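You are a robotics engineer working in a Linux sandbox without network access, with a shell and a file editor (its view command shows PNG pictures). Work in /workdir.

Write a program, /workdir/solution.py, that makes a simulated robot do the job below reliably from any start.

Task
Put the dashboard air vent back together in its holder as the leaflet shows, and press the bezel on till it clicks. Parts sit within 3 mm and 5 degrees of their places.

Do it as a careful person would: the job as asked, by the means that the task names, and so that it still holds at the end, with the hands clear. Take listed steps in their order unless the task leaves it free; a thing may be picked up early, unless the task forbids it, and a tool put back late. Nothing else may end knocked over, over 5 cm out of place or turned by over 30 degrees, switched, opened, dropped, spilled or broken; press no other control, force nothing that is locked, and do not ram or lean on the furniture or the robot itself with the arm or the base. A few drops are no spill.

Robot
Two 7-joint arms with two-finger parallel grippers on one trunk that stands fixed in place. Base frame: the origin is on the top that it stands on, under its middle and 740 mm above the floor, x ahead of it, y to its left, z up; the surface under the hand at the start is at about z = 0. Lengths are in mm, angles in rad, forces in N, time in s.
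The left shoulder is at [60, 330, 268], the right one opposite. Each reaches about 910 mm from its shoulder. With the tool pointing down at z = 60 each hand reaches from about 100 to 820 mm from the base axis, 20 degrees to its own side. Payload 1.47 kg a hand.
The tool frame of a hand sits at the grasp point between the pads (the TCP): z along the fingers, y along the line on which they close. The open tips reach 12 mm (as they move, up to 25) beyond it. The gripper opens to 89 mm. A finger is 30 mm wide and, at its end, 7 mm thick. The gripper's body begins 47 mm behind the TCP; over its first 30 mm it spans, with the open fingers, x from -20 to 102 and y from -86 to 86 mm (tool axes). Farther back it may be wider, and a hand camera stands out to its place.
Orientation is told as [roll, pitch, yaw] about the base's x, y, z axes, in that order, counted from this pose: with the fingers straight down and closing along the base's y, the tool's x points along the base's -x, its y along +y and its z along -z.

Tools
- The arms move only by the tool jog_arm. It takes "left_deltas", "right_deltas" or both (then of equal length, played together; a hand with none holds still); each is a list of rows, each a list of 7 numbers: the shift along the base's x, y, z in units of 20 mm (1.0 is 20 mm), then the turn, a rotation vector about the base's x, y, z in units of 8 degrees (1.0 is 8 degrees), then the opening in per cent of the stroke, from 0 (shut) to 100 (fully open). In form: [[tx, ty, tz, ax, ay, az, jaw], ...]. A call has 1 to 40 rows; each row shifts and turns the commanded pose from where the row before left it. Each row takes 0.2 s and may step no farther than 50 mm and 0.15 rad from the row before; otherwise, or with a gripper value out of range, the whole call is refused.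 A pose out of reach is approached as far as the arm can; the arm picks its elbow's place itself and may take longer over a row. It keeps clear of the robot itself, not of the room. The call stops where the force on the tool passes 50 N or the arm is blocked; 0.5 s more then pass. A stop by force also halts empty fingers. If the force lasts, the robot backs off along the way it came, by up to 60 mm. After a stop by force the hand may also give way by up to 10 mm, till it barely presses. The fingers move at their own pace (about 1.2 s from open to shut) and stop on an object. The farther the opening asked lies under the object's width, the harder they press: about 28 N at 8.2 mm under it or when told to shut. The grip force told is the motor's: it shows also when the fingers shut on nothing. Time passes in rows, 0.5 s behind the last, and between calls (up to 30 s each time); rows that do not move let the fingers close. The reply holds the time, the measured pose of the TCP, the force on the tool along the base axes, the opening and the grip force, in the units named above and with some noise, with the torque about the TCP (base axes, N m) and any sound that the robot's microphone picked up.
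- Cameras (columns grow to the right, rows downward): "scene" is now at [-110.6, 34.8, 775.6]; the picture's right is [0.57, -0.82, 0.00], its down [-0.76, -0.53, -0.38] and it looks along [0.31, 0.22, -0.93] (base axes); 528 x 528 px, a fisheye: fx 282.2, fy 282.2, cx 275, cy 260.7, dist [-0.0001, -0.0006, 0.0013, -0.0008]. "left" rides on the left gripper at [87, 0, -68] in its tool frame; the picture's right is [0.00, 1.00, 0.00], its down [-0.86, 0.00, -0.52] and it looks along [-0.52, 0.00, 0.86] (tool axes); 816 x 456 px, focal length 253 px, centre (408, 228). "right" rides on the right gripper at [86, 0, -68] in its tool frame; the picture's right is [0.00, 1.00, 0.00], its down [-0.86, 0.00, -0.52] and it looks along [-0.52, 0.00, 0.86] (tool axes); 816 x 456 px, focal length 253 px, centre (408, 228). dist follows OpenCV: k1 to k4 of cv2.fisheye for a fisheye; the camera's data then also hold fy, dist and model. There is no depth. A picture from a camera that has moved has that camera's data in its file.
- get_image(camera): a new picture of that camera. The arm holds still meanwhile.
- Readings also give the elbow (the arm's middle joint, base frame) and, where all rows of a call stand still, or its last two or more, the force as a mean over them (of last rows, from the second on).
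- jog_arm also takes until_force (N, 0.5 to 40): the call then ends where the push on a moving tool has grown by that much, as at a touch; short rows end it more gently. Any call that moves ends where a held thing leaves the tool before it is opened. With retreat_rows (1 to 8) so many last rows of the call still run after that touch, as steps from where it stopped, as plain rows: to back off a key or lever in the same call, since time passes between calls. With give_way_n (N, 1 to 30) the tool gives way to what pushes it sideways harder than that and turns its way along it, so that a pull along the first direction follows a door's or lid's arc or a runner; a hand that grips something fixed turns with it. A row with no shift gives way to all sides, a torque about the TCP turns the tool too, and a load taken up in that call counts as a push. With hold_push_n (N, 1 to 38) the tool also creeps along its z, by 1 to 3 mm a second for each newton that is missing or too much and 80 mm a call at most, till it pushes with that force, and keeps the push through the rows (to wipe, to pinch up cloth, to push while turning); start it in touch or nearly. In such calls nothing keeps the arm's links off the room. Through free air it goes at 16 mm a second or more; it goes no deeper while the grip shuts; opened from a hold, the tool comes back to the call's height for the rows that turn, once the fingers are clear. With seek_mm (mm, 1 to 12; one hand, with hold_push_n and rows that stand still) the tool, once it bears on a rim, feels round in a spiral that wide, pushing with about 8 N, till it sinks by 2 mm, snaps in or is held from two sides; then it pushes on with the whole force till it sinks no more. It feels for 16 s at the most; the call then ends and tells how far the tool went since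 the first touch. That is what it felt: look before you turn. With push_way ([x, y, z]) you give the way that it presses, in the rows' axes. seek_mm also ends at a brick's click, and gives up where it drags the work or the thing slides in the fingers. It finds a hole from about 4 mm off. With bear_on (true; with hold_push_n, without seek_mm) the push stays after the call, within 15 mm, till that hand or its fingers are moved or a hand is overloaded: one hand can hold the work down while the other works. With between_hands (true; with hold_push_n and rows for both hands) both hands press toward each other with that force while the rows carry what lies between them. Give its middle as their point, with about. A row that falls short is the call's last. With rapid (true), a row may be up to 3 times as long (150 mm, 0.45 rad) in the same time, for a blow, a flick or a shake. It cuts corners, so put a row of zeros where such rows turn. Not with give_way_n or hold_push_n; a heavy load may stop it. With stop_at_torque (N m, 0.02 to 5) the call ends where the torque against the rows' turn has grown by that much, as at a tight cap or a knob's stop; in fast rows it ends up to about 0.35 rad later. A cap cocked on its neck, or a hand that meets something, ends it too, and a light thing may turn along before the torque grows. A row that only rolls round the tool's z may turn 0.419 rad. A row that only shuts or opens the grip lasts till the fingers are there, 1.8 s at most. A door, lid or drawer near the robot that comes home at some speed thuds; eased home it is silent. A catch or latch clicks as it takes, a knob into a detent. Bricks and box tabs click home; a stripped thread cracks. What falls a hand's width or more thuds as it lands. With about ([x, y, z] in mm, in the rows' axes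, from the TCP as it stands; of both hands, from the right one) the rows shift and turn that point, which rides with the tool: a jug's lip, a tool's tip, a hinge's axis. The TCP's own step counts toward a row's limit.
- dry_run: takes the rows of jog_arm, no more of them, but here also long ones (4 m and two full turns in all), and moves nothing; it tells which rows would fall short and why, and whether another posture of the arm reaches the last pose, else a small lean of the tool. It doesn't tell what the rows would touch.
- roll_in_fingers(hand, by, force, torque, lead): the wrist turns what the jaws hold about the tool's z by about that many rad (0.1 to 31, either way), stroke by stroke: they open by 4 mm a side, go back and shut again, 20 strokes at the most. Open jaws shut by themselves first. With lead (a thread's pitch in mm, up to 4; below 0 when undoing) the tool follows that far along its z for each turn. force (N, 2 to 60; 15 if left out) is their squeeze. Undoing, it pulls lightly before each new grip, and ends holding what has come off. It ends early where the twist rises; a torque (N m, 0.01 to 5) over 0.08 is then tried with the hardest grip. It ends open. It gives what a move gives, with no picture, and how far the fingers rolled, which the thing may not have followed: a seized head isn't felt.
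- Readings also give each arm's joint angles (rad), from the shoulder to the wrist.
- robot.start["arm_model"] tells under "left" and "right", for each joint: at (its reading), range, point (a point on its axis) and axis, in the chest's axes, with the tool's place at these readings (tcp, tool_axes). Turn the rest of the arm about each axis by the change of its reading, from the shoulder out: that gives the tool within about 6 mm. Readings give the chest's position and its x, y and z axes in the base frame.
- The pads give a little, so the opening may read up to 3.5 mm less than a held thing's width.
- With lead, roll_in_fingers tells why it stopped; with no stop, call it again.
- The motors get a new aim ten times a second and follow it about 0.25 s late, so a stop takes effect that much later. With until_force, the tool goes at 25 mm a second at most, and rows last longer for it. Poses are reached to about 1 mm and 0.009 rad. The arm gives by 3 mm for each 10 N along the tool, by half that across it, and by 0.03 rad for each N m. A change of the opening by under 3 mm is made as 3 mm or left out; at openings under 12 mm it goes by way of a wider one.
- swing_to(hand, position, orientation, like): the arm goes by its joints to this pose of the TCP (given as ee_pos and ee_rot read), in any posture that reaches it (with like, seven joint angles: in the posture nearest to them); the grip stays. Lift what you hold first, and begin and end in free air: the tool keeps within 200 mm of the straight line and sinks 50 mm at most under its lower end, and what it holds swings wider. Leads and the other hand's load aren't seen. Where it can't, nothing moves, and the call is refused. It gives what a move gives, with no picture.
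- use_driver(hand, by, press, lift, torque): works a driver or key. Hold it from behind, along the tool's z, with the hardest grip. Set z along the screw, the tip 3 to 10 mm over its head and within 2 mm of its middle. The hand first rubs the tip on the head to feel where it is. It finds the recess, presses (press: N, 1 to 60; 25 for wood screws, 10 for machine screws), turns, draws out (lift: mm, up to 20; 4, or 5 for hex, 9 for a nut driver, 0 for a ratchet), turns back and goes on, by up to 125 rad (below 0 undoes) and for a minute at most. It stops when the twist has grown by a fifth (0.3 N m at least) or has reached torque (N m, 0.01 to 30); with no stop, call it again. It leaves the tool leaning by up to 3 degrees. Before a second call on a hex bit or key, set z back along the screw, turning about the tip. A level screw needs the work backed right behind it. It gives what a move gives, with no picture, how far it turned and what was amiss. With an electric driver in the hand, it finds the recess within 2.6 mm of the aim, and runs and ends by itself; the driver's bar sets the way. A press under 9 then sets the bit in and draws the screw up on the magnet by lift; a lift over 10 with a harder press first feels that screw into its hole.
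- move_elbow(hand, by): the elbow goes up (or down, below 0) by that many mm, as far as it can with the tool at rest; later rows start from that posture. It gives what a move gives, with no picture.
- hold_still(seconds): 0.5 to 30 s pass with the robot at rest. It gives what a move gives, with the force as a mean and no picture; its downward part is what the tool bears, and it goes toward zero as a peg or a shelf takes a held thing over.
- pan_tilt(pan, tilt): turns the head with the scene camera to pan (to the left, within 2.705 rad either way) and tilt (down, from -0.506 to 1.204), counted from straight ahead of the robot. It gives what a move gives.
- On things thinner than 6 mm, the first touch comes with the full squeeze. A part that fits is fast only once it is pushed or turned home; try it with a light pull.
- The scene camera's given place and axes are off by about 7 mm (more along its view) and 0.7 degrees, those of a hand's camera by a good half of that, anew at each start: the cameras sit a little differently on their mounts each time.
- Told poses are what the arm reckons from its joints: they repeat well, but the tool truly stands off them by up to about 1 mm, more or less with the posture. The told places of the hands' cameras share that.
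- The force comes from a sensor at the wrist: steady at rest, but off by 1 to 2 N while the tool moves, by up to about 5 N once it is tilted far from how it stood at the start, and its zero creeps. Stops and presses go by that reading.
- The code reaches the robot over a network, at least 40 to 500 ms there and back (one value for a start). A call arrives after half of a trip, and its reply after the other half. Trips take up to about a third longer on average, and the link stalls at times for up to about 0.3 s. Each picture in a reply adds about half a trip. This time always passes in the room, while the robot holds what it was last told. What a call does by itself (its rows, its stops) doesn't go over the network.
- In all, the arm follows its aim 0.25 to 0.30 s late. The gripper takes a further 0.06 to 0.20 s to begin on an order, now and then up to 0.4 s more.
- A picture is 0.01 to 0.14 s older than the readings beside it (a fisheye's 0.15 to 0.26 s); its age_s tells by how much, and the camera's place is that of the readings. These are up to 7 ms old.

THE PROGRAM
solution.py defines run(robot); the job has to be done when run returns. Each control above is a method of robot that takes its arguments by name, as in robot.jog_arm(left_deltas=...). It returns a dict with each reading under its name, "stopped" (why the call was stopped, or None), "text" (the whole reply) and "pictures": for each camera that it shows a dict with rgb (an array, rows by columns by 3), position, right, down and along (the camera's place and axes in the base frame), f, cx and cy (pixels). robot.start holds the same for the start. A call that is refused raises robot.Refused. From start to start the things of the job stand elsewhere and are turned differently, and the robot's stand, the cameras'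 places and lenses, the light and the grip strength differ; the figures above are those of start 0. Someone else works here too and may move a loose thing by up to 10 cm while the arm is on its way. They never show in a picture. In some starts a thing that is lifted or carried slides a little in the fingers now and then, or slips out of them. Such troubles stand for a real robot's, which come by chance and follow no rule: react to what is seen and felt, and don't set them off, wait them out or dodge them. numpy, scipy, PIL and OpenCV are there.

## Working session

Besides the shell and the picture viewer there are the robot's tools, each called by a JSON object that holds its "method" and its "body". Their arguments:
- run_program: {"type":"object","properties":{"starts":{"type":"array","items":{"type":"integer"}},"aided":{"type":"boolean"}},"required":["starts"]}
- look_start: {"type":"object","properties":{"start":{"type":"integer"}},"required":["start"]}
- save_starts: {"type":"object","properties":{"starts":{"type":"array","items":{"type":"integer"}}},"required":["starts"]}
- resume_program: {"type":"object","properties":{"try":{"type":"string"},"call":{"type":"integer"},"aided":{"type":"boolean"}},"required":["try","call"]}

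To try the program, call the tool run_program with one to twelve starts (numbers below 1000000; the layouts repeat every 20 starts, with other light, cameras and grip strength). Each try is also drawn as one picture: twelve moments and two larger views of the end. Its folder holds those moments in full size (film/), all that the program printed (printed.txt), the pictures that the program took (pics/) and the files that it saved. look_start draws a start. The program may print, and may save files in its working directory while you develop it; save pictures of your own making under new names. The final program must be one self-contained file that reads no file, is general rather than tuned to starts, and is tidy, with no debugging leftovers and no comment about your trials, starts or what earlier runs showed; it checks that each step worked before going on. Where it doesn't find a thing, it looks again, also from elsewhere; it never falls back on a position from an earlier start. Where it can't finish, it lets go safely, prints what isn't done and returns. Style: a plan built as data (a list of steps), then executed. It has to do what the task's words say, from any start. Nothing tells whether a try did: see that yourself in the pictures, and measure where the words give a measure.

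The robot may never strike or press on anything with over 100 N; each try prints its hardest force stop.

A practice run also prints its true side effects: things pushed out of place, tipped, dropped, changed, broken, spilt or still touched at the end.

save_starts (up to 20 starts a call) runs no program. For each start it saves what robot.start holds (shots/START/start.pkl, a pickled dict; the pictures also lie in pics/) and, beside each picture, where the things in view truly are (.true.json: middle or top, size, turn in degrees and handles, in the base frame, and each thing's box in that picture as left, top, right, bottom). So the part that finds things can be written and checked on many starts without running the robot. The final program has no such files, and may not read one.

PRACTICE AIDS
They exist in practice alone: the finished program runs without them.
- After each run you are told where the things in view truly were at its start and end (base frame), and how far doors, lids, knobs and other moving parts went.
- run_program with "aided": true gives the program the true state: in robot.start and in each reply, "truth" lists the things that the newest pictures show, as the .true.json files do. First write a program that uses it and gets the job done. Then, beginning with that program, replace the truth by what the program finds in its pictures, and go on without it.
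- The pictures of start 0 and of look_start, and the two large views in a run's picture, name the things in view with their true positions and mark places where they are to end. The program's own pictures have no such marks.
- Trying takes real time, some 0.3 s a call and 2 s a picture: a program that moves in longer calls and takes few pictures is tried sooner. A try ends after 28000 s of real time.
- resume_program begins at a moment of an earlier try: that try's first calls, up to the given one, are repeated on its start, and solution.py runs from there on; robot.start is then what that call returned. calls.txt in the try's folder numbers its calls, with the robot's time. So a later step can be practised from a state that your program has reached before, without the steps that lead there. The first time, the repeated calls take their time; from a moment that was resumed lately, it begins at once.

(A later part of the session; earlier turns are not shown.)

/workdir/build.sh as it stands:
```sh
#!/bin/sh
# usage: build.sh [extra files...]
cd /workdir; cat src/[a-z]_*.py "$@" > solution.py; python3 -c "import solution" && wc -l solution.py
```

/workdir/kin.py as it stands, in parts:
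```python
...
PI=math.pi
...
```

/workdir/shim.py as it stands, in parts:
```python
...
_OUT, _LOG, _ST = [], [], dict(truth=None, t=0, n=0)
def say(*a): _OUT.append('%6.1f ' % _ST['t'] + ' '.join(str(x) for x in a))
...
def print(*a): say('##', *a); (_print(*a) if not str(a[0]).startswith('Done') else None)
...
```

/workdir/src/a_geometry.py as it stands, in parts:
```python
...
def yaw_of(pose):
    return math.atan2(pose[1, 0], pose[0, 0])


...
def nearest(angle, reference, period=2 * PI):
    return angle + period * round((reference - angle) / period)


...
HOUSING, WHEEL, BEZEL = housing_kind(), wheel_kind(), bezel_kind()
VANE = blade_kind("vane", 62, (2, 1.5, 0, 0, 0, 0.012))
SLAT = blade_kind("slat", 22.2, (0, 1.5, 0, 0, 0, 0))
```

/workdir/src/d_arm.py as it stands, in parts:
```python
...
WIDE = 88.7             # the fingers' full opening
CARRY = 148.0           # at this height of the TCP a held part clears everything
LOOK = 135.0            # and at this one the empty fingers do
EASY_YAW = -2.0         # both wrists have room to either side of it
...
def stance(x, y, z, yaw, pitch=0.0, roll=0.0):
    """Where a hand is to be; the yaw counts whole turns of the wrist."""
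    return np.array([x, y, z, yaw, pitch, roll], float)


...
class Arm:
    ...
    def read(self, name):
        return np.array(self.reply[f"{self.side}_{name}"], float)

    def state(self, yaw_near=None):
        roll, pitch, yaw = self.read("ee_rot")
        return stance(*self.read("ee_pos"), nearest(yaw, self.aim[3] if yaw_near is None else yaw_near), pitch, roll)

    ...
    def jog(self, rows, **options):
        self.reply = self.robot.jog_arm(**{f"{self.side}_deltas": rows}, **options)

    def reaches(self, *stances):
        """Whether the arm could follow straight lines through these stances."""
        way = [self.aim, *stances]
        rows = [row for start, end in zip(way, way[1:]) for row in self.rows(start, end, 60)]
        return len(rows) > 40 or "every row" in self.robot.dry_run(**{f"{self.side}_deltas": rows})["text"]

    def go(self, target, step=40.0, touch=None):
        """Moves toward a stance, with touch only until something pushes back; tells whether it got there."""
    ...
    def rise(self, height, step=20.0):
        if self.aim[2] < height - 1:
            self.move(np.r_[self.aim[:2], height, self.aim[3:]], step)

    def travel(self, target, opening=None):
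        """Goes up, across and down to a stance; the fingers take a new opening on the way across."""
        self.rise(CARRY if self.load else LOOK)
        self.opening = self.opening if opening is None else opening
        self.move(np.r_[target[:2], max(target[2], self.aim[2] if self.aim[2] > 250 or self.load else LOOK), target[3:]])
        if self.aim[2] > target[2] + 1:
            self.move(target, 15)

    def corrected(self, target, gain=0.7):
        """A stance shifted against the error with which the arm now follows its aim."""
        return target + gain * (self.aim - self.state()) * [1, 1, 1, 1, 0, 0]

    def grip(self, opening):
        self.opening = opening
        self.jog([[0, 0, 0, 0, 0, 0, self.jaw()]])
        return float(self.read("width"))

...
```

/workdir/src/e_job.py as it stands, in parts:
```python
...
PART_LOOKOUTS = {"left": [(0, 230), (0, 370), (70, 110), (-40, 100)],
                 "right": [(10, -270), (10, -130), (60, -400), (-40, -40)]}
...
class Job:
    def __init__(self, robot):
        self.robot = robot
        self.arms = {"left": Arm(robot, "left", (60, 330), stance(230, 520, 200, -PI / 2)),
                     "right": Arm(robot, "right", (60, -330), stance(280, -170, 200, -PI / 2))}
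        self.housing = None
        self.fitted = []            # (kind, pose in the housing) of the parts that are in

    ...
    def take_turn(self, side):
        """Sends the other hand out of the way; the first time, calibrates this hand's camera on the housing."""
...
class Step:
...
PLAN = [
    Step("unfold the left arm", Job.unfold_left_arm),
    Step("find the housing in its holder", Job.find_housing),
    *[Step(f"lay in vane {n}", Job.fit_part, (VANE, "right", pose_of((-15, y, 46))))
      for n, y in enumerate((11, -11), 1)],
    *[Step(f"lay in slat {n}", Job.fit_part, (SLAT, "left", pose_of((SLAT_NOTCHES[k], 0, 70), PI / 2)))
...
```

```bash
cd /workdir && sed -n 1,90p runs/014_start16/out.txt | cut -c1-260
```

```text
   8.6 ## Done: unfold the left arm
  13.1   detect 0 housing [198.6 249.   -4.1] y-90.4 p0.0 r0.0 s0.86 | true [200.0, 250.0, 51.0] y-90.0 t0
  13.1 ## Done: find the housing in its holder
  27.2   calibrate 4 [ 1.8  5.  -1.9  0.1 -0.1 -0.3] [199.4 249.3   0. ] y-90.1 p0.0 r0.0
  34.1   detect 5 vane [174.5  -3.   15. ] y113.0 p0.0 r0.0 s0.95; [137.6 -18.8  15. ] y112.9 p0.0 r0.0 s0.95; [ 279.1 -108.2   15. ] y23.2 p0.0 r0.0 s0.60; [158.9 -94.3   6. ] y-66.9 p-0.0 r90.0 s0.51 | true [175.0, -2.0, 15.0] y-67.0 t0
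  39.7   detect 6 vane [174.6  -2.7  15. ] y113.1 p0.0 r0.0 s0.96 | true [175.0, -2.0, 15.0] y-67.0 t0
  42.0   fit pick [7] vane moved [-0.4 -0.1  0. ] [174.8  -3.1  15. ] y113.1 p0.0 r0.0 s0.81 | true [175.0, -2.0, 15.0] y-67.0 t0
  44.3     feel ok [173.7  -3.   40.7] err [-1.2  0.4 -0.8] F [0.1 0.  0.3]
  45.6     grip call 29 0 -> 3.2 q [ 1.4 -0.  -0.2  2.7  0.   0.4 -0.7]
  51.2   fit insert [8] vane moved [ 0.8 -0.7  0. ] [210.5 264.8 111.1] y90.4 p0.0 r0.0 s0.58 | true [211.0, 265.0, 111.0] y-90.0 t1
  51.2   fit see_housing [8] housing moved [-0.3  0.1  0. ] [199.5 249.6   0. ] y-90.1 p0.0 r0.0 s0.87 | true [200.0, 250.0, 51.0] y-90.0 t0
  53.4     feel ok [210.1 265.1 112.7] err [-0.1  0.5 -1.6] F [0.1 0.1 0.1]
  55.7     feel STOP [210.1 264.2 102.5] err [0.2 0.  1. ] F [ 0.4 -0.2  0.8]
  57.0     grip call 37 6.4 -> 5.6 q [ 1.4  0.6 -0.1  1.6  0.1  1.  -0.3]
  63.5   fit see_housing [10] housing moved [0.5 0.8 0. ] [200.3 249.1   0. ] y-90.2 p0.0 r0.0 s0.81 | true [201.0, 250.0, 51.0] y-90.0 t0
  63.5   fit inspect [9, 10] vane moved [-0.1  0.1 -0.2] [211.4 264.1  45.8] y-90.6 p0.1 r0.4 s0.93 | true [212.0, 265.0, 46.0] y-90.0 t0
  63.5 ## Done: lay in vane 1
  67.0   detect 11 vane [137.2 -18.8  15. ] y112.8 p0.0 r0.0 s0.95; [154.5  72.9  15. ] y23.0 p0.0 r0.0 s0.78; [156.1 -99.7  15. ] y113.0 p0.0 r0.0 s0.60; [ 274.8 -110.1   15. ] y23.1 p0.0 r0.0 s0.56 | true [138.0, -18.0, 15.0] y-67.0 t0
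  72.1   detect 12 vane [137.8 -19.1  15. ] y113.0 p0.0 r0.0 s0.98; [113.4 -13.   15. ] y110.4 p0.0 r0.0 s0.48 | true [138.0, -18.0, 15.0] y-67.0 t0
  74.4   fit pick [13] vane moved [0.4 0.  0. ] [137.7 -18.7  15. ] y113.0 p0.0 r0.0 s0.87 | true [138.0, -18.0, 15.0] y-67.0 t0
  76.7     feel ok [136.8 -18.7  40.4] err [-1.3 -0.4  0.5] F [ 0.  -0.1  0.2]
  78.1     grip call 52 0 -> 3.2 q [ 1.8 -0.1 -0.5  2.8 -0.1  0.4 -0.6]
  83.9   fit insert [14] vane moved [-0.4 -0.6 -0. ] [189.  263.6 113. ] y89.8 p-0.3 r0.1 s0.59 | true [189.0, 264.0, 113.0] y-90.0 t0
  83.9   fit see_housing [14] housing moved [0. 0. 0.] [200.4 249.1   0. ] y-90.2 p0.0 r0.0 s0.80 | true [201.0, 250.0, 51.0] y-90.0 t0
  86.3     feel ok [188.4 265.  114.4] err [-1.1 -0.1  1.7] F [0.1 0.  0. ]
  88.4     feel STOP [188.4 264.5 102.5] err [-0.9 -0.5  3. ] F [ 0.4 -0.3  0.3]
  89.8     grip call 60 6.4 -> 5.6 q [ 1.7  0.6 -0.4  1.6  0.3  1.  -0.4]
  94.2     ! call 65 right hand out of reach, approached as far as the arm can: row 2 (row 2: the arm would meet the other arm; short by 1.0 mm and 0.105 rad)
  95.0     ! call 66 right hand out of reach, approached as far as the arm can: row 1 (row 1: the arm would meet the other arm; short by 2.0 mm and 0.122 rad)
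  95.0 ## the right hand cannot get to [167. 264. 138.]; trying again
  97.9   detect 16 vane [307.7 -25.8  15. ] y113.1 p0.0 r0.0 s0.80; [ 275.  -110.3   15. ] y23.2 p0.0 r0.0 s0.59; [230.    4.9  15. ] y112.4 p0.0 r0.0 s0.54 | true [210.0, 265.0, 46.0] y-90.0 t0
 103.2   detect 17 vane [309.8 -24.4  15. ] y113.0 p0.0 r0.0 s0.88 | true [210.0, 265.0, 46.0] y-90.0 t0
 105.4   fit pick [18] vane moved [ 2.5 -0.1  0. ] [308.9 -22.1  15. ] y113.0 p0.0 r0.0 s0.53 | true [210.0, 265.0, 46.0] y-90.0 t0
 108.1     feel STOP [308.9 -22.7  42.8] err [-0.8 -0.5  2.5] F [-0.3 -0.3  0.9]
 108.1 ## the fingers did not get round the vane; trying again
 111.8   detect 19 vane [309.2 -29.1  15. ] y113.1 p0.0 r0.0 s0.83; [154.6  72.9  15. ] y23.0 p0.0 r0.0 s0.77; [135.9  64.9  15. ] y23.0 p0.0 r0.0 s0.64; [ 275.4 -110.3   15. ] y23.2 p0.0 r0.0 s0.61 | true [210.0, 265.0, 46.0] y-90.0 t0
 116.6   detect 20 vane [311.1 -26.2  15. ] y113.0 p0.0 r0.0 s0.85 | true [210.0, 265.0, 46.0] y-90.0 t0
 119.0   fit pick [21] vane moved [ 1.1 -0.3  0. ] [310.9 -25.1  15. ] y113.1 p0.0 r0.0 s0.56 | true [210.0, 265.0, 46.0] y-90.0 t0
 121.7     feel STOP [311.  -24.7  41.9] err [0.6 0.3 1.2] F [-0.1  0.   0.3]
 121.7 ## the fingers did not get round the vane; trying again
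 124.7   detect 22 vane [153.3  72.2  15. ] y23.1 p0.0 r0.0 s0.75; [ 275.  -110.3   15. ] y23.2 p0.0 r0.0 s0.61 | true [188.0, 266.0, 46.0] y-90.0 t0
 131.1   detect 23 vane  
 133.6   detect 24 vane [ 279.1 -118.5   15. ] y23.0 p0.0 r0.0 s0.78 | true [210.0, 265.0, 46.0] y-90.0 t0
 136.3   fit pick [25] vane moved [ 0.4 -0.4  0. ] [ 279.6 -118.7   15. ] y23.0 p0.0 r0.0 s0.60 | true [210.0, 265.0, 46.0] y-90.0 t0
 138.7     feel ok [ 280.4 -119.2   40.8] err [ 0.8 -1.   0.1] F [ 0.  -0.3  0. ]
 139.8     grip call 95 0 -> 0.0 q [ 1.5 -0.2 -0.8  2.8 -0.3  0.5  0.6]
 141.0     grip call 96 13 -> 12.8 q [ 1.5 -0.2 -0.8  2.8 -0.3  0.5  0.6]
 141.0 ## the fingers did not close on the vane; trying again
 145.0   detect 26 vane [153.6  72.7  15. ] y23.0 p0.0 r0.0 s0.73; [ 278.6 -108.5   15. ] y23.2 p0.0 r0.0 s0.60; [232.9  -2.6  15. ] y112.4 p0.0 r0.0 s0.52 | true [188.0, 266.0, 46.0] y-90.0 t0
 150.8   detect 27 vane  
 153.3   detect 28 vane [ 298.9 -110.    15. ] y23.0 p0.0 r0.0 s0.63 | true [210.0, 265.0, 46.0] y-90.0 t0
 156.0   fit pick [29] vane moved [-1.5 -0.6  0. ] [ 297.8 -111.2   15. ] y23.0 p0.0 r0.0 s0.48 | true [210.0, 265.0, 46.0] y-90.0 t0
 158.3     feel ok [ 298.5 -111.2   40.3] err [ 1.3 -0.3 -0.1] F [-0.2  0.   0.4]
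 159.5     grip call 108 0 -> 0.0 q [ 1.6 -0.1 -0.9  2.8 -0.2  0.5  0.5]
 160.7     grip call 109 13 -> 12.8 q [ 1.6 -0.1 -0.9  2.8 -0.2  0.5  0.5]
 160.7 ## the fingers did not close on the vane; trying again
 160.7 ## Stopped: the vane would not go in. Not done: lay in vane 2; lay in slat 1; lay in slat 2; lay in slat 3; lay in slat 4; lay in slat 5; lay in slat 6; lay in the thumb wheel; lay the bezel on, its small window over the wheel; press the bezel on till i
 160.7 END [(' slat', [155.0, 532.0, 15.0], 0), (' slat', [200.0, 532.0, 15.0], 0), (' slat', [245.0, 532.0, 15.0], 0), (' slat', [155.0, 448.0, 15.0], 0), (' slat', [200.0, 448.0, 15.0], 0), (' slat', [245.0, 448.0, 15.0], 0), (' vane', [188.0, 266.0, 46.0], 
```

```bash
cd /workdir && sed -n 114,170p runs/014_start2/out.txt | cut -c1-260; ls runs/014_start2 runs/014_start2/pics | head -100 | tr '\n' ' '
```

```text
 297.3 ## Done: lay in slat 6
 302.3   detect 57 thumb wheel [ 204.9 -194.6    5.6] y161.1 p-21.2 r66.6 s0.60; [ 200.4 -216.6   -6.8] y-38.1 p-6.3 r60.3 s0.54 | true [209.0, -194.0, 22.0] y-90.0 t5
 312.7   detect 58 thumb wheel [ 208.2 -194.3   22. ] y-0.7 p0.0 r0.0 s0.69 | true [209.0, -194.0, 22.0] y-90.0 t5
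 317.4   fit pick [59] thumb wheel moved [-0.3  0.2  0. ] [ 207.9 -194.1   22. ] y0.2 p0.0 r0.0 s0.81 | true [209.0, -194.0, 22.0] y-90.0 t5
 319.6     feel ok [ 208.1 -194.4   52.8] err [ 0.7 -0.8 -0.7] F [-0.2 -0.4  0.2]
 321.0     grip call 233 0 -> 12.0 q [ 1.  -0.7 -0.5  3.2 -0.5  0.7  1. ]
 326.6   fit insert [60] thumb wheel moved [ 2.3 -0.3 -0.1] [252.1  82.9 111.2] y-0.1 p0.0 r0.0 s0.86 | true [250.0, 83.0, 109.0] y-90.0 t5
 326.6   fit see_housing [60] housing moved [-0.2  0.7  0. ] [249.  150.1   0. ] y-89.9 p0.0 r0.0 s0.59 | true [249.0, 150.0, 51.0] y-90.0 t0
 328.7     feel ok [247.3  84.  119.7] err [ 1.2 -1.  -0.7] F [ 0.3 -0.2  0.1]
 331.1     feel STOP [248.   84.5 107.1] err [ 1.6 -0.4  3.9] F [ 1.1 -0.3  0.3]
 332.0     grip call 241 16.3 -> 15.9 q [ 1.4  0.1 -0.3  2.3  0.   0.7  1.1]
 338.2   fit see_housing [62] housing moved [-0.3  0.1  0. ] [249.2 150.4   0. ] y-89.8 p0.0 r0.0 s0.69 | true [249.0, 150.0, 51.0] y-90.0 t0
 338.2   fit inspect [61, 62] thumb wheel moved [-0.4 -1.2 -0.7] [249.   83.3  73.3] y2.2 p-4.3 r-3.0 s0.60 | true [249.0, 84.0, 74.0] y-90.0 t15
 338.2 ## Done: lay in the thumb wheel
 340.5   detect 63 bezel [ 300.2 -109.8   11. ] y-89.9 p0.0 r0.0 s0.57; [300.1 -81.   11. ] y-90.1 p0.0 r0.0 s0.44 | true [301.0, -110.0, 11.0] y-90.0 t0
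 343.3   detect 64 bezel [ 301.5 -109.9   11. ] y-89.5 p0.0 r0.0 s0.54 | true [301.0, -110.0, 11.0] y-90.0 t0
 344.9   detect 65 bezel [ 301.  -109.9   11. ] y-88.8 p0.0 r0.0 s0.51 | true [301.0, -110.0, 11.0] y-90.0 t0
 347.2   detect 66 bezel [ 310.9 -109.9   11. ] y-89.8 p0.0 r0.0 s0.59; [300.2 -75.6  11. ] y-89.9 p0.0 r0.0 s0.41 | true [301.0, -110.0, 11.0] y-90.0 t0
 351.3   detect 67 bezel [ 301.4 -110.3   11. ] y-89.6 p0.0 r0.0 s0.64 | true [301.0, -110.0, 11.0] y-90.0 t0
 353.7   fit pick [68] bezel moved [ 0.5 -0.2  0. ] [ 301.3 -110.8   11. ] y-89.6 p0.0 r0.0 s0.66 | true [301.0, -110.0, 11.0] y-90.0 t0
 356.2     feel STOP [ 301.6 -110.8   30.3] err [0.3 0.5 1.8] F [ 0.  -0.3  0.6]
 356.2 ## the fingers did not get round the bezel; trying again
 359.8   detect 69 bezel [ 300.  -109.2   11. ] y-89.9 p0.0 r0.0 s0.58; [310.1 -80.9  11. ] y90.3 p0.0 r0.0 s0.57 | true [301.0, -110.0, 11.0] y-90.0 t0
 362.3   detect 70 bezel [ 301.5 -109.9   11. ] y-89.6 p0.0 r0.0 s0.59 | true [301.0, -110.0, 11.0] y-90.0 t0
 364.5   fit pick [71] bezel moved [ 0.3 -0.1  0. ] [ 301.5 -110.1   11. ] y-89.5 p0.0 r0.0 s0.68 | true [301.0, -110.0, 11.0] y-90.0 t0
 367.1     feel STOP [ 301.7 -110.    30.1] err [-0.3  0.1  0.9] F [-0.5 -0.6  1.3]
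 367.1 ## the fingers did not get round the bezel; trying again
 369.9   detect 72 bezel [ 300.2 -109.    11. ] y-89.9 p0.0 r0.0 s0.64; [310.4 -80.4  11. ] y-89.7 p0.0 r0.0 s0.58 | true [301.0, -110.0, 11.0] y-90.0 t0
 372.5   detect 73 bezel [ 301.8 -109.8   11. ] y-89.6 p0.0 r0.0 s0.58 | true [301.0, -110.0, 11.0] y-90.0 t0
 374.7   fit pick [74] bezel moved [ 0.2 -0.2  0. ] [ 301.6 -110.    11. ] y-89.6 p0.0 r0.0 s0.63 | true [301.0, -110.0, 11.0] y-90.0 t0
 377.4     feel STOP [ 302.  -109.4   30.3] err [0.1 0.4 1.4] F [-0.8 -0.7  2. ]
 377.4 ## the fingers did not get round the bezel; trying again
 380.2   detect 75 bezel [ 300.2 -108.6   11. ] y-89.9 p0.0 r0.0 s0.59; [310.3 -80.1  11. ] y-89.7 p0.0 r0.0 s0.56 | true [301.0, -109.0, 11.0] y-90.0 t0
 382.9   detect 76 bezel [ 301.6 -109.3   11. ] y-89.3 p0.0 r0.0 s0.58 | true [301.0, -109.0, 11.0] y-90.0 t0
 385.2   fit pick [77] bezel moved [1.7 0.1 0. ] [ 301.8 -111.    11. ] y-89.5 p0.0 r0.0 s0.59 | true [301.0, -109.0, 11.0] y-90.0 t0
 387.5     feel ok [ 302.2 -109.9   29.6] err [0.  0.2 0.9] F [-1.2 -1.7  2.7]
 389.4     grip call 289 0 -> 60.0 q [ 1.1 -0.  -0.4  2.8 -0.   0.4 -0.8]
 395.4   fit insert [78] bezel moved [-0.2 -0.1 -2.7] [248.2 150.7 109.6] y-89.1 p-0.8 r-0.5 s0.63 | true [248.0, 152.0, 111.0] y-90.0 t1
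 395.4   fit see_housing [78] housing moved [-0.   0.4  0. ] [249.6 150.5   0. ] y-89.7 p0.0 r0.0 s0.50 | true [249.0, 150.0, 51.0] y-90.0 t0
 397.0     feel ok [249.5 150.9 119.6] err [-0.6 -0.5  0.1] F [-0.4 -0.3  0. ]
 399.5     feel STOP [250.  150.7 105.4] err [ 0.  -1.1  2.7] F [-0.8 -0.9  0.4]
 400.6     grip call 297 69.7 -> 69.9 q [ 1.3  0.3 -0.2  2.   0.1  0.8 -0.4]
 406.8   fit inspect [79, 80] bezel moved [-0.2 -0.2  0.1] [249.3 150.7  85.1] y-90.2 p0.2 r0.3 s0.50 | true [249.0, 151.0, 85.0] y-90.0 t0
 406.8 ## Done: lay the bezel on, its small window over the wheel
 411.4     feel STOP [249.7 151.3 104.3] err [0.4 1.4 6. ] F [0.1 0.2 0.8]
 417.4     ! call 309 heard: snap
 418.8 ## Done: press the bezel on till it clicks
 423.8 ## Done: take the hands clear
 423.8 END [(' slat', [249.0, 218.0, 70.0], 0), (' slat', [249.0, 113.0, 70.0], 0), (' slat', [249.0, 197.0, 70.0], 0), (' slat', [249.0, 176.0, 70.0], 0), (' slat', [249.0, 134.0, 70.0], 0), (' slat', [249.0, 155.0, 70.0], 0), (' vane', [261.0, 166.0, 46.0], 
runs/014_start2: calls.txt film film.png log.pkl out.txt pics printed.txt solution.py  runs/014_start2/pics: 000_left.json 000_left.png 000_right.json 000_right.png 000_scene.json 000_scene.png 009_right.json 009_right.png 014_right.json 014_right.png 017_right.json 017_right.png 020_right.json 020_right.png 024_right.json 024_right.png 027_right.json 027_right.png 029_right.json 029_right.png 032_right.json 032_right.png 041_right.json 041_right.png 050_right.json 050_right.png 052_right.json 052_right.png 055_right.json 055_right.png 057_right.json 057_right.png 060_right.json 060_right.png 069_right.json 069_right.png 077_right.json 077_right.png 080_right.json 080_right.png 085_left.json 085_left.png 088_left.json 088_left.png 091_left.json 091_left.png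 095_left.json 095_left.png 098_left.json 098_left.png 100_left.json 100_left.png 102_left.json 102_left.png 112_left.json 112_left.png 120_left.json 120_left.png 122_left.json 122_left.png 125_left.json 125_left.png 127_left.json 127_left.png 129_left.json 129_left.png 138_left.json 138_left.png 150_left.json 150_left.png 152_left.json 152_left.png 154_left.json 154_left.png 157_left.json 157_left.png 159_left.json 159_left.png 168_left.json 168_left.png 179_left.json 179_left.png 181_left.json 181_left.png 183_left.json 183_left.png 186_left.json 186_left.png 188_left.json 
```

```bash
cd /workdir && cat pg.py t0.py; python3 -c "
import json
print(json.dumps(json.load(open('shots/2/pics/000_right.true.json')))[:3000])
"; ls shots/2/pics
```

```text
"""photogrammetry helpers (development only)"""
import numpy as np, cv2, pickle
from scipy.spatial.transform import Rotation as Rot
from scipy.optimize import least_squares
from scipy.ndimage import map_coordinates, gaussian_filter
def camRT(p,c=np.zeros(7)):
    R=np.array([p['right'],p['down'],p['along']],float).T
    U,_,Vt=np.linalg.svd(R); R=U@Vt
    t=np.array(p['position'],float)+R@c[:3]
    return R@Rot.from_rotvec(c[3:6]).as_matrix(),t
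def proj(p,X,c=np.zeros(7)):
    R,t=camRT(p,c); q=(np.asarray(X,float)-t)@R
    f=p['f']*(1+(c[6] if len(c)>6 else 0))
    return np.stack([f*q[...,0]/q[...,2]+p['cx']-.5,f*q[...,1]/q[...,2]+p['cy']-.5],-1)
def rectify(p,c,o,ex,ey,nx,ny,res):
    u,v=np.meshgrid(np.arange(nx)*res,np.arange(ny)*res)
    X=np.array(o,float)+u[...,None]*np.array(ex,float)+v[...,None]*np.array(ey,float)
    uv=proj(p,X,c).astype(np.float32)
    return cv2.remap(np.asarray(p['rgb']),uv[...,0],uv[...,1],cv2.INTER_CUBIC)
def grid(im,res,u0,v0,du,dv,step=5,gam=0.7):
    im=((im/255.)**gam*255).astype(np.uint8).copy()
    h,w=im.shape[:2]
    ov=im.copy()
    for k in range(-2000,2000,step):
        x=(k-u0)/du/res
        if 0<=x<w:
            cv2.line(ov,(int(round(x)),0),(int(round(x)),h),(255,255,0) if k%10 else (255,0,0),1)
            if k%10==0: cv2.putText(im,str(k),(int(x)+2,12),0,0.4,(255,0,0),1);cv2.putText(ov,str(k),(int(x)+2,12),0,0.4,(255,0,0),1)
        y=(k-v0)/dv/res
        if 0<=y<h:
            cv2.line(ov,(0,int(round(y))),(w,int(round(y))),(255,255,0) if k%10 else (255,0,0),1)
            if k%10==0: cv2.putText(im,str(k),(2,int(y)-2),0,0.4,(255,0,0),1);cv2.putText(ov,str(k),(2,int(y)-2),0,0.4,(255,0,0),1)
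    return cv2.addWeighted(im,0.7,ov,0.3,0)
def save(name,im): cv2.imwrite('/workdir/pics/'+name,im[...,::-1])
def sample(segs,ds=2.0,margin=0.7):
    P=[];D=[];I=[];T=[]
    for i,(a,b) in enumerate(segs):
        a=np.array(a,float);b=np.array(b,float);l=np.linalg.norm(b-a)
        n=max(1,int((l-2*margin)/ds)+1); t=(margin+(l-2*margin)*(np.arange(n)+.5)/n)/l
        I+= [i]*n; T+=list(t)
    return np.array(I),np.array(T)
def pts(segs,I,T):
    S=np.array(segs,float); D=S[I,1]-S[I,0]
    return S[I,0]+T[:,None]*D, D/np.linalg.norm(D,axis=1)[:,None]
def hidden(X,eye,boxes,shrink=0.3):
    if not len(boxes): return np.zeros(len(X),bool)
    B=np.array(boxes,float); lo=B[:,0]+shrink; hi=B[:,1]-shrink
    d=(eye-X); d[np.abs(d)<1e-9]=1e-9
    t0=(lo[None]-X[:,None])/d[:,None]; t1=(hi[None]-X[:,None])/d[:,None]
    a=np.minimum(t0,t1).max(2); b=np.maximum(t0,t1).min(2)
    return ((a<b)&(b>0)&(a<1)).any(1)
def prep(p):
    if 'g' not in p: p['g']=gaussian_filter(np.sqrt(np.asarray(p['rgb'],np.float32)+8),(0.7,0.7,0))
    return p['g']
def search(p,uv,n,rng,sig=None):
    g=prep(p); s=np.arange(-rng-1,rng+1.01,0.5); tg=np.stack([-n[:,1],n[:,0]],1)
    acc=0
    for k in (-1,0,1):
        q=uv[:,None]+s[None,:,None]*n[:,None]+k*tg[:,None]
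        acc=acc+np.stack([map_coordinates(g[...,ch],[q[...,1],q[...,0]],order=1,mode='nearest') for ch in range(3)],-1)/3
    gr=np.linalg.norm(acc[:,2:]-acc[:,:-2],axis=-1); ss=s[1:-1]
    pk=np.zeros_like(gr); pk[:,1:-1]=np.where((gr[:,1:-1]>=gr[:,2:])&(gr[:,1:-1]>gr[:,:-2]),gr[:,1:-1],0)
    sc=np.minimum(pk,1.0)*np.exp(-0.5*(ss/(sig or rng*0.8))**2)
    k=np.clip(sc.argmax(1),1,gr.shape[1]-2); r=np.arange(len(k))
    a,b,c=gr[r,k-1],gr[r,k],gr[r,k+1]
    off=ss[k]+0.5*np.clip(0.5*(a-c)/np.minimum(a-2*b+c,-1e-9),-1,1)
    return off,pk[r,k]
def fmask(p,uv):
    u=uv[:,0]-408; v=uv[:,1]
    if p['width']>80: return (v>415)|((v>270)&(abs(u)>85)&(abs(u)<125+(v-270)*1.15))
    return (v>415)|((v>258)&(abs(u)<60+(v-258)*1.0))
def fit(views,model,par,free,c,cfree,ranges=(8,5,3,2,1.5,1.5),ds=2.0,thr=0.15,verbose=True,pervw=0):
    par=dict(par); c=np.array(c,float); pv=np.zeros((len(views),3))
    for rng in ranges:
        segs,boxes=model(par); I,T=sample(segs,ds); X,D=pts(segs,I,T); obs=[]
        for vi,p in enumerate(views):
            R,t=camRT(p,c); ok=((X-t)@R[:,2]>15)
            Xv=X-pv[vi]
            uv=proj(p,Xv,c); d=proj(p,Xv+0.1*D,c)-uv; L=np.linalg.norm(d,axis=1); d/=L[:,None]+1e-12
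            ok&=(uv[:,0]>4)&(uv[:,0]<811)&(uv[:,1]>4)&(uv[:,1]<451)&~fmask(p,uv)&(L>0.04)
            ok&=~hidden(X,t,boxes)
            idx=np.nonzero(ok)[0]; n=np.stack([-d[idx,1],d[idx,0]],1)
            if len(idx)==0: obs.append((idx,n,np.zeros((0,2)),np.zeros(0))); continue
            off,st=search(p,uv[idx],n,rng); k=st>thr
            obs.append((idx[k],n[k],(uv[idx]+off[:,None]*n)[k],np.sqrt(np.minimum(st[k],1))))
        def unpack(x):
            q=dict(par); q.update(zip(free,x[:len(free)])); cc=c.copy(); cc[cfree]=x[len(free):len(free)+len(cfree)]
            return q,cc,(x[len(free)+len(cfree):].reshape(-1,3) if pervw else pv)
        x0=np.array([par[k] for k in free]+list(c[cfree])+(list(pv.ravel()) if pervw else []))
        def res(x):
            q,cc,w=unpack(x); X,_=pts(model(q)[0],I,T)
            r=[((proj(p,X[o[0]]-w[i],cc)-o[2])*o[1]).sum(1)*o[3] for i,(p,o) in enumerate(zip(views,obs))]
            return np.concatenate(r+[(x-x0)[:len(free)]*0.05,w.ravel()*pervw])
        s=least_squares(res,x0,loss='soft_l1' if rng>3 else 'cauchy',f_scale=max(0.3,rng/6),max_nfev=12,x_scale='jac'); par,c,pv=unpack(s.x)
        if verbose: print(rng,len(s.fun),'mad',np.median(abs(s.fun)).round(3))
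    if pervw and verbose: print(pv.round(2))
    return par,c
def draw(p,model,par,c,sc=2,crop=None):
    segs,boxes=model(par); I,T=sample(segs,0.6,0.05); X,D=pts(segs,I,T); R,t=camRT(p,c)
    ok=((X-t)@R[:,2]>15)&~hidden(X,t,boxes); uv=proj(p,X[ok],c)
    im=cv2.resize(((np.asarray(p['rgb'])/255.)**0.7*255).astype(np.uint8),None,fx=sc,fy=sc,interpolation=cv2.INTER_CUBIC)
    q=np.round((uv+.5)*sc-.5).astype(int); k=(q[:,0]>=0)&(q[:,0]<im.shape[1])&(q[:,1]>=0)&(q[:,1]<im.shape[0]); q=q[k]
    im[q[:,1],q[:,0]]=(0,255,0)
    if crop and len(q):
        a=np.maximum(q.min(0)-20,0); b=q.max(0)+20; im=im[a[1]:b[1],a[0]:b[0]]
    return im[::-1,::-1]
def tile(ims,cols):
    h=max(i.shape[0] for i in ims); w=max(i.shape[1] for i in ims); W=np.zeros((h*((len(ims)+cols-1)//cols),w*cols,3),np.uint8)
    for k,i in enumerate(ims): W[(k//cols)*h:(k//cols)*h+i.shape[0],(k%cols)*w:(k%cols)*w+i.shape[1]]=i
    return W
def rect(x0,x1,y0,y1,z): return [((x0,y0,z),(x1,y0,z)),((x1,y0,z),(x1,y1,z)),((x1,y1,z),(x0,y1,z)),((x0,y1,z),(x0,y0,z))]
import numpy as np,cv2,time,math,ds
from pg import tile,save
np.set_printoptions(precision=2,suppress=True,linewidth=200)
import glob
for f in sorted(glob.glob('/workdir/src/[a-c]_*.py')): exec(compile(open(f).read(),f,'exec'))
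def mk(p,mount): 
    ds.rgb(p); r=p['ee_rot']; v=View(p,mount,pose_of(p['ee_pos'],r[2],r[1],r[0]),p['width']); del p['rgb']; return v
def tp(p,name,near=None):
    T=[t for t in p['truth'] if name in t['name']]
    if near is not None: T.sort(key=lambda t:np.linalg.norm(np.array(t['centre'])-near))
    t=T[0]; c=np.array(t['centre'],float)
    if name=='housing': c[2]=0
    return pose_of(c,math.radians(t['yaw']))
def show(v,items,sc=2,crop=25,gam=0.7):
    im=cv2.resize(((v.rgb/255.)**gam*255).astype(np.uint8),None,fx=sc,fy=sc,interpolation=cv2.INTER_CUBIC); Q=[]
    for shape,pose in items:
        pts,n=v.edges(shape,pose); q=np.round((v.pixels(place_of(pose,pts))+.5)*sc-.5).astype(int); Q.append(q)
        for a in q: im[a[1]:a[1]+1+(sc>3),a[0]:a[0]+1+(sc>3)]=(0,255,0)
    q=np.concatenate(Q) if Q else []
    if crop and len(q): a=np.maximum(q.min(0)-crop,0); b=q.max(0)+crop; im=im[a[1]:b[1],a[0]:b[0]]
    return im[::-1,::-1]
{"time_s": 0.0, "things": [{"name": "silver slat", "centre": [205.0, 432.0, 15.0], "size": [52.0, 4.0, 22.0], "yaw": -90.0, "tilt": 0, "foot_top_z": [4.0, 26.0]}, {"name": "silver slat", "centre": [250.0, 432.0, 15.0], "size": [52.0, 4.0, 22.0], "yaw": -90.0, "tilt": 0, "foot_top_z": [4.0, 26.0]}, {"name": "silver slat", "centre": [295.0, 432.0, 15.0], "size": [52.0, 4.0, 22.0], "yaw": -90.0, "tilt": 0, "foot_top_z": [4.0, 26.0], "box": [703, 0, 756, 3]}, {"name": "silver slat", "centre": [205.0, 348.0, 15.0], "size": [52.0, 4.0, 22.0], "yaw": -90.0, "tilt": 0, "foot_top_z": [4.0, 26.0]}, {"name": "silver slat", "centre": [250.0, 348.0, 15.0], "size": [52.0, 4.0, 22.0], "yaw": -90.0, "tilt": 0, "foot_top_z": [4.0, 26.0]}, {"name": "silver slat", "centre": [295.0, 348.0, 15.0], "size": [52.0, 4.0, 22.0], "yaw": -90.0, "tilt": 0, "foot_top_z": [4.0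, 26.0], "box": [634, 0, 685, 3]}, {"name": "white vane", "centre": [187.0, -76.0, 15.0], "size": [132.0, 4.0, 22.0], "yaw": -90.0, "tilt": 0, "foot_top_z": [4.0, 26.0]}, {"name": "white vane", "centre": [227.0, -76.0, 15.0], "size": [132.0, 4.0, 22.0], "yaw": -90.0, "tilt": 0, "foot_top_z": [4.0, 26.0]}, {"name": "red thumb wheel", "centre": [209.0, -194.0, 22.0], "size": [30.0, 35.0, 36.0], "yaw": -90.0, "tilt": 5, "foot_top_z": [2.0, 42.0]}, {"name": "black bezel", "centre": [301.0, -110.0, 11.0], "size": [172.0, 60.0, 14.0], "yaw": -90.0, "tilt": 0, "foot_top_z": [4.0, 18.0], "box": [205, 0, 354, 40]}, {"name": "air vent leaflet", "centre": [530.0, 138.0, 133.0], "size": [420.0, 193.0, 265.0], "yaw": -102.0, "tilt": 0, "foot_top_z": [0.0, 265.0], "box": [263, 92, 685, 363]}, {"name": "vent housing", "centre": [250.0, 150.0, 51.0], "size": [166.0, 54.0, 62.0], "yaw": -90.0, "tilt": 0, "foot_top_z": [20.0, 82.0]}, {"name": "garage door section", "centre": [826.0, 39.0, 427.0], "moves": "turns", "axis": [0.0, -1.0, 0.0], "pivot": [820.0, 50.0, 205.0], "now": -0.0, "shut_open": [0.0, 95.0], "box": [0, 365, 816, 456]}, {"name": "vent holder", "centre": [250.0, 150.0, 19.0], "size": [210.0, 104.0, 38.0], "yaw": -90.0, "tilt": 0, "foot_top_z": [0.0, 38.0], "box": [407, 0, 584, 10]}, {"name": "grey parts tray", "centre": [255.0, -110.0, 7.0], "size": [230.0, 180.0, 13.0], "yaw": -90.0, "tilt": 0, "foot_top_z": [0.0, 13.0], "box": [185, 0, 377, 53]}]}
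000_left.json
000_left.png
000_left.true.json
000_right.json
000_right.png
000_right.true.json
000_scene.json
000_scene.png
000_scene.true.json
```

```bash
cd /workdir && for s in 3 10; do grep -n -B6 -A8 "slipped" runs/014_start$s/out.txt | cut -c1-250; echo; done; grep -l "left the tool" runs/*/out.txt runs/*/printed.txt runs/*/calls.txt 2>/dev/null
```

```text
102- 294.8     ! call 203 left hand out of reach, approached as far as the arm can: row 3 (row 3: the arm would meet the robot's body; short by 4.0 mm and 0.0 rad)
103- 294.8   detect 52 slat [202.6 353.9  15. ] y94.9 p0.0 r0.0 s0.66 | true [202.0, 353.0, 15.0] y-86.0 t0
104- 296.9   fit pick [53] slat moved [0.  0.5 0. ] [202.1 353.9  15. ] y94.0 p0.0 r0.0 s0.80 | true [202.0, 353.0, 15.0] y-86.0 t0
105- 299.4     feel ok [202.  354.5  40.3] err [ 0.1  0.9 -0.1] F [-0.2  0.1  0.2]
106- 300.7     grip call 209 0 -> 3.2 q [ 1.4 -0.8 -1.2  3.   2.1 -0.8 -0.2]
107- 302.2     ! call 210 stopped in row 3 (left hand): the held thing left the tool; the commanded pose is now the measured one
108: 302.2 ## the part slipped out of the fingers; trying again
109- 305.0   detect 54 slat [203.3 354.4  15. ] y94.5 p0.0 r0.0 s0.76; [119.1 307.4  15. ] y58.9 p0.0 r0.0 s0.40 | true [203.0, 353.0, 15.0] y-86.0 t0
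110- 307.7     ! call 214 left hand out of reach, approached as far as the arm can: row 3 (row 3: the arm would meet the robot's body; short by 3.0 mm and 0.0 rad)
111- 307.7   detect 55 slat [202.8 354.4  15. ] y94.1 p0.0 r0.0 s0.76 | true [203.0, 353.0, 15.0] y-86.0 t0
112- 309.8   fit pick [56] slat moved [-0.5  0.   0. ] [202.9 354.   15. ] y93.8 p0.0 r0.0 s0.76 | true [203.0, 353.0, 15.0] y-86.0 t0
113- 312.3     feel ok [202.7 354.   40.7] err [-0.5  0.3  0.7] F [0.2 0.  0.5]
114- 314.2     grip call 220 0 -> 3.2 q [ 1.4 -0.8 -1.2  3.   2.1 -0.8 -0.2]
115- 321.1   fit insert [57] slat moved [-0.   0.8 -0. ] [248.4 177.7 112.6] y0.1 p0.0 r-0.2 s0.47 | true [247.0, 177.0, 113.0] y-180.0 t0
116- 321.1   fit see_housing [57] housing moved [0.6 0.3 0. ] [249.4 151.1   0. ] y-89.8 p0.0 r0.0 s0.72 | true [249.0, 151.0, 51.0] y-90.0 t0

5-  39.2   detect 5 vane [ 182.4 -103.7   15. ] y103.0 p0.0 r0.0 s0.93; [ 347.4 -137.3   15. ] y103.0 p0.0 r0.0 s0.78; [ 185.8 -162.6    6. ] y-77.0 p0.0 r90.0 s0.55; [ 301.  -215.8   15. ] y13.5 p0.0 r0.0 s0.47 | true [182.0, -105.0, 15.0] y-77.0 t0
6-  44.4   detect 6 vane [ 182.2 -103.6   15. ] y103.1 p0.0 r0.0 s0.95; [161.3 -97.3  15. ] y102.9 p0.0 r0.0 s0.94 | true [182.0, -105.0, 15.0] y-77.0 t0
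7-  47.3   fit pick [7] vane moved [-0.6  0.3  0. ] [ 182.  -104.2   15. ] y103.0 p0.0 r0.0 s0.86 | true [182.0, -105.0, 15.0] y-77.0 t0
8-  50.6     feel ok [ 182.2 -104.    40.3] err [-0.3  0.4 -0.7] F [ 0.   0.5 -0.1]
9-  52.3     grip call 29 0 -> 3.2 q [ 1.3 -0.3 -0.3  3.  -0.2  0.5 -0.6]
10-  55.8     ! call 31 stopped in row 5 (right hand): the held thing left the tool; the commanded pose is now the measured one
11:  55.8 ## the part slipped out of the fingers; trying again
12-  57.4   detect 8 vane [ 186.8 -104.2   15. ] y107.9 p0.0 r0.0 s0.96; [221.4 -94.9  15. ] y103.0 p0.0 r0.0 s0.95; [ 186.  -184.5   15. ] y104.7 p0.0 r0.0 s0.44; [423.9 -50.4  15. ] y87.7 p0.0 r0.0 s0.41 | true [186.0, -105.0, 15.0] y-72.0 t0
13-  62.3   detect 9 vane [ 186.4 -104.3   15. ] y107.9 p0.0 r0.0 s0.97 | true [186.0, -105.0, 15.0] y-72.0 t0
14-  65.2   fit pick [10] vane moved [-0.2 -0.2  0. ] [ 186.6 -104.4   15. ] y107.9 p0.0 r0.0 s0.92 | true [186.0, -105.0, 15.0] y-72.0 t0
15-  68.5     feel ok [ 187.  -104.    40.5] err [ 0.1  0.6 -0.5] F [0.2 0.2 0.1]
16-  70.1     grip call 40 0 -> 3.2 q [ 1.3 -0.3 -0.3  3.  -0.2  0.5 -0.7]
17-  76.9   fit insert [11] vane moved [0.1 0.4 0. ] [261.6 166.2 111.7] y90.2 p-0.1 r-0.0 s0.64 | true [261.0, 165.0, 112.0] y-90.0 t0
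18-  76.9   fit see_housing [11] housing moved [ 0.1 -0.   0. ] [250.2 151.1   0. ] y-89.9 p0.0 r0.0 s0.88 | true [250.0, 150.0, 51.0] y-90.0 t0
19-  79.8     feel ok [261.2 166.5 112.7] err [ 0.2  0.1 -1. ] F [ 0.4  0.2 -0.2]

runs/013_start16/out.txt
runs/013_start17/out.txt
runs/013_start3/out.txt
runs/014_start10/out.txt
runs/014_start3/out.txt
runs/008_start0/printed.txt
runs/009_start0/printed.txt
runs/011_start17/printed.txt
```

```bash
cd /workdir && grep -h "left the tool" runs/*/out.txt runs/*/printed.txt | cut -c1-220; head -c 1500 runs/014_start3/calls.txt; ls runs
```

```text
      ! 281.6 stopped in row 1 (left hand): the held thing left the tool; the commanded pose is now the 
      ! 203.9 stopped in row 5 (left hand): the held thing left the tool; the commanded pose is now the 
      ! 42.1 stopped in row 3 (right hand): the held thing left the tool; the commanded pose is now the
      ! 74.8 stopped in row 3 (left hand): the held thing left the tool; the commanded pose is now the 
  55.8     ! call 31 stopped in row 5 (right hand): the held thing left the tool; the commanded pose is now the measured one
 302.2     ! call 210 stopped in row 3 (left hand): the held thing left the tool; the commanded pose is now the measured one
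right to [250. 150. 150.] [ 0.    -0.004 -1.569] -> [250.2 149.  149.5] [ 0.002  0.    -1.569] F [0.2, -0.4, 0.1] T [0.06, 0.01, 0.0] w 44.3 0.0 stopped in row 2 (right hand): the held thing left the tool; the commanded 
stopped in row 7 (right hand): the held thing left the tool; the commanded pose is now the measured one
      ! 531.3 stopped in row 3 (right hand): the held thing left the tool; the commanded pose is now the measured one
1 1.4 s jog_arm
2 7.0 s swing_to
3 9.2 s jog_arm
4 10.9 s jog_arm
5 12.7 s jog_arm
6 14.8 s jog_arm
7 14.9 s get_image
8 16.5 s dry_run
9 19.6 s jog_arm
10 21.2 s jog_arm
11 21.4 s get_image
12 21.6 s dry_run
13 22.9 s jog_arm
14 23.0 s get_image
15 23.3 s dry_run
16 26.4 s jog_arm
17 26.6 s get_image
18 26.8 s dry_run
19 29.9 s jog_arm
20 30.1 s get_image
21 36.8 s jog_arm
22 37.0 s get_image
23 42.5 s jog_arm
24 42.6 s get_image
25 44.9 s jog_arm
26 45.0 s get_image
27 45.4 s dry_run
28 47.5 s jog_arm
29 49.0 s jog_arm
30 50.3 s jog_arm
31 51.9 s jog_arm
32 54.2 s jog_arm
33 55.0 s jog_arm
34 55.2 s get_image
35 57.5 s jog_arm
36 59.6 s jog_arm
37 61.1 s jog_arm
38 62.1 s jog_arm
39 63.2 s jog_arm
40 64.6 s jog_arm
41 64.8 s get_image
42 67.9 s jog_arm
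43 68.1 s get_image
44 71.9 s jog_arm
45 72.0 s get_image
46 76.4 s jog_arm
47 76.6 s get_image
48 78.6 s jog_arm
49 78.8 s get_image
50 79.2 s dry_run
51 81.3 s jog_arm
52 82.7 s jog_arm
53 84.0 s jog_arm
54 85.7 s jog_arm
55 87.8 s jog_arm
56 88.6 s jog_arm
57 88.8 s get_image
58 91.0 s jog_arm
59 93.1 s jog_arm
60 94.7 s jog_arm
61 95.8 s jog_arm
62 96.8 s jog_arm
63 98.2 s jog_arm
64 98.4 s get_image
65 101.5 s jog_arm
66 101.7 s get_image
67 105.5 s jog_arm
68 105.6 s dry_run
69 108.1 s jog_arm
70 108.2 s get_image
71 108.4 s dry_run
72 109.7 s jog_arm
73 109.9 s get_image
74 110.1 s dry_run
75 113.2 s jog_arm
76 113.3 s get_image
77 113.6 s dry_run
78 116.7 s jog_arm
79 116.8 s get_image
80 123.8 s jog_arm
81 123.9 s ge002_start8
003_start0
004_start0
005_start0
006_start0
007_start0
008_start0
009_start0
010_start17
011_start17
012_start17
012_start3
012_start6
013_start1
013_start10
013_start16
013_start17
013_start19
013_start3
013_start5
013_start8
014_start10
014_start16
014_start2
014_start3
```

```bash
cd /workdir && cat > exp_drop.py <<'EOF'

# ======== drop experiment (development)
def _things(name): return [t for t in _ST['truth'] if name in t['name']]
def _drops(job):
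    rng = np.random.default_rng(int(abs(job.robot.start['right_ee_pos'][0] * 1000 + job.robot.start['left_ee_pos'][1] * 77)) % 100000)
    known = {}
    def note():
        for t in _ST['truth']:
            if t['name'] in ('silver slat', 'white vane', 'red thumb wheel', 'black bezel'): known[(t['name'], tuple(t['centre']))] = t
    for side, kinds in (('right', [(VANE, 'vane'), (WHEEL, 'wheel'), (BEZEL, 'bezel')]), ('left', [(SLAT, 'slat')])):
        arm = job.take_turn(side)
        dx, dy = PART_LOOKOUTS[side][0]
        look = stance(job.housing[0, 3] + dx, job.housing[1, 3] + dy, 200, -PI / 2)
        arm.travel(look, WIDE); arm.look()
        todo = [(k, t) for k, n in kinds for t in _things(n)]
        for kind, t in todo:
            c = np.array(t['centre'], float); yaw = nearest(math.radians(t['yaw']) + (PI / 2 if kind is WHEEL else 0), EASY_YAW, PI)
            try:
                arm.travel(stance(c[0], c[1], c[2] + kind.depth + 27, yaw), kind.opening - (2 if kind is BEZEL else 0))
                if not arm.go(arm.corrected(stance(c[0], c[1], c[2] + kind.depth, yaw)), 5, touch=4) and kind is not BEZEL: say('blocked', t['name']); continue
                w = arm.grip(0)
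                if abs(w - kind.width) > 1.5: arm.grip(kind.opening); say('missed'); continue
                a = arm.aim.copy(); b = a.copy(); b[2] += 20; c2 = a.copy(); c2[2] = CARRY
                d = stance(*job.housing[:2, 3], CARRY, nearest(yaw_of(job.housing) + (PI / 2 if kind in (SLAT, WHEEL) else 0), EASY_YAW - 0.3, PI))
                up = arm.rows(a, b, 7) + arm.rows(b, c2, 20); over = arm.rows(c2, d, 40)
                if rng.random() < 0.55: k = rng.integers(3, len(up) + 1); rows = up[:k]; tail = up[k:k + 2]
                else: k = rng.integers(0, len(over) + 1); arm.jog(up); rows = over[:k]; tail = over[k:k + 2]
                o = 100 * (kind.width + 14) / WIDE
                rows = rows + [r[:6] + [o] for r in tail] + [[0] * 6 + [o]] * 4
                arm.opening = kind.width + 14
                arm.jog(rows); arm.aim = arm.state(arm.aim[3] if len(rows) < 3 else (a[3] + d[3]) / 2 if arm.read('ee_pos')[2] > 140 else a[3])
                say('dropped', t['name'], t['centre'], 'hand', arm.aim[:3], arm.reply['stopped'])
                arm.rise(LOOK); arm.travel(np.r_[arm.aim[:2], LOOK + 30, arm.aim[3:]], WIDE); arm.look()
            except Trouble as e: say('trouble', e)
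        for dx, dy in PART_LOOKOUTS[side][:3]:
            spot = job.housing[:2, 3] + (dx, dy) - arm.base
            spot = arm.base + spot * max(1, 190 / np.linalg.norm(spot))
            arm.travel(stance(*spot, 200, -PI / 2), WIDE); arm.look()
            if (dx, dy) == PART_LOOKOUTS[side][0]: seen = [t for k, n in kinds for t in _things(n)]
            else: seen += [t for k, n in kinds for t in _things(n) if all(np.linalg.norm(np.array(t['centre']) - u['centre']) > 3 for u in seen)]
        for t in seen:
            say('REST', t['name'], t['centre'], 'yaw', t['yaw'], 'tilt', t['tilt'], t['foot_top_z'])
            for turn in (0, -PI / 2):
                spot = stance(t['centre'][0], t['centre'][1], LOOK, nearest(math.radians(t['yaw']) + turn, EASY_YAW, PI))
                try:
                    if arm.reaches(spot): arm.travel(spot); arm.look()
                except Trouble as e: say('trouble', e)
PLAN[2:] = [Step('drops', _drops)]
EOF
sed -i 's/"left": Arm(robot, "left", (60, 330), stance(230, 520, 200, -PI \/ 2))/"left": Arm(robot, "left", (60, 330), stance(200, 600, 200, -PI \/ 2))/' src/e_job.py; ./build.sh shim.py exp_drop.py; cat kin.py | head -60
```

```text
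929 solution.py
import numpy as np, pickle, math
from scipy.spatial.transform import Rotation as Rot
PI=math.pi
R0=np.diag([-1.,1.,-1.])
def rmat(rpy): return Rot.from_euler('xyz',rpy).as_matrix()
def rod(a,t):
    K=np.array([[0,-a[2],a[1]],[a[2],0,-a[0]],[-a[1],a[0],0]]); return np.eye(3)+math.sin(t)*K+(1-math.cos(t))*K@K
class Kin:
    def __init__(s,start,hand):
        m=start['arm_model'][hand]; s.at=np.array(m['at']); s.rng=np.array(m['range'])
        s.P=np.array(m['point'])+np.array(start['chest position']); s.A=np.array(m['axis']); s.A/=np.linalg.norm(s.A,axis=1)[:,None]
        s.tcp=np.array(m['tcp'])+np.array(start['chest position']); s.T=np.array(m['tool_axes']).T
    def fk(s,q):
        R=np.eye(3);t=np.zeros(3);P=[];A=[]
        for i in range(7):
            p=R@s.P[i]+t;a=R@s.A[i];P.append(p);A.append(a)
            Q=rod(a,q[i]-s.at[i]);R=Q@R;t=Q@(t-p)+p
        return R@s.tcp+t,R@s.T,np.array(P),np.array(A)
    def ik(s,p,R,q0,pref=None,it=150):
        q=np.array(q0,float)
        for k in range(it):
            x,T,P,A=s.fk(q); e=np.r_[(p-x)/300,Rot.from_matrix(R@T.T).as_rotvec()]
            J=np.vstack([np.cross(A,x-P).T/300,A.T]); Ji=J.T@np.linalg.inv(J@J.T+1e-4*np.eye(6))
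            dq=Ji@e
            if pref is not None and k<it-30: dq+=(np.eye(7)-np.linalg.pinv(J)@J)@(pref-q)*0.3
            dq*=min(1,0.3/(abs(dq).max()+1e-9)); q=np.clip(q+dq,s.rng[:,0]+.02,s.rng[:,1]-.02)
            if abs(dq).max()<1e-5: break
        return q,np.linalg.norm(e)
if __name__=='__main__':
    np.set_printoptions(precision=2,suppress=True,linewidth=200)
    st=pickle.load(open('shots/0/start.pkl','rb')); L=pickle.load(open('runs/005_start0/log.pkl','rb'))
    K={h:Kin(st,h) for h in('left','right')}
    for i in (0,12,21,27,33,36): print(K[L[i]['hand']].fk(L[i]['q'])[0]-L[i]['ee_pos'])
    k=K['left']; print(k.fk(np.zeros(7))[2],k.fk(np.zeros(7))[3])
    print(K['right'].fk(np.zeros(7))[2],K['right'].fk(np.zeros(7))[3])
    for p,yaw in (([205,348,28],-PI/2),([205,348,28],PI/2),([149,445,28],-PI/2),([295,432,28],-PI/2),([250,217,90],PI),([200,317,90],PI),([200,212,90],PI)):
        az=-math.atan2(p[1]-330,p[0]-60)
        for sg in (1,-1):
            q0=np.array([az,-0.5,0,2.7,sg*2.7,-0.6,0])
            q,e=k.ik(np.array(p,float),rmat([0,0,yaw])@R0,q0,q0)
            print(p,round(yaw,2),q,round(e,4),'elbow',k.fk(q)[2][3],'wrist',k.fk(q)[2][5])
```

```bash
cd /workdir && sed -i 's/stance(200, 600, 200, -PI \/ 2))/stance(130, 590, 200, -PI \/ 2))/' src/e_job.py; ./build.sh shim.py exp_drop.py
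```

```text
929 solution.py
```

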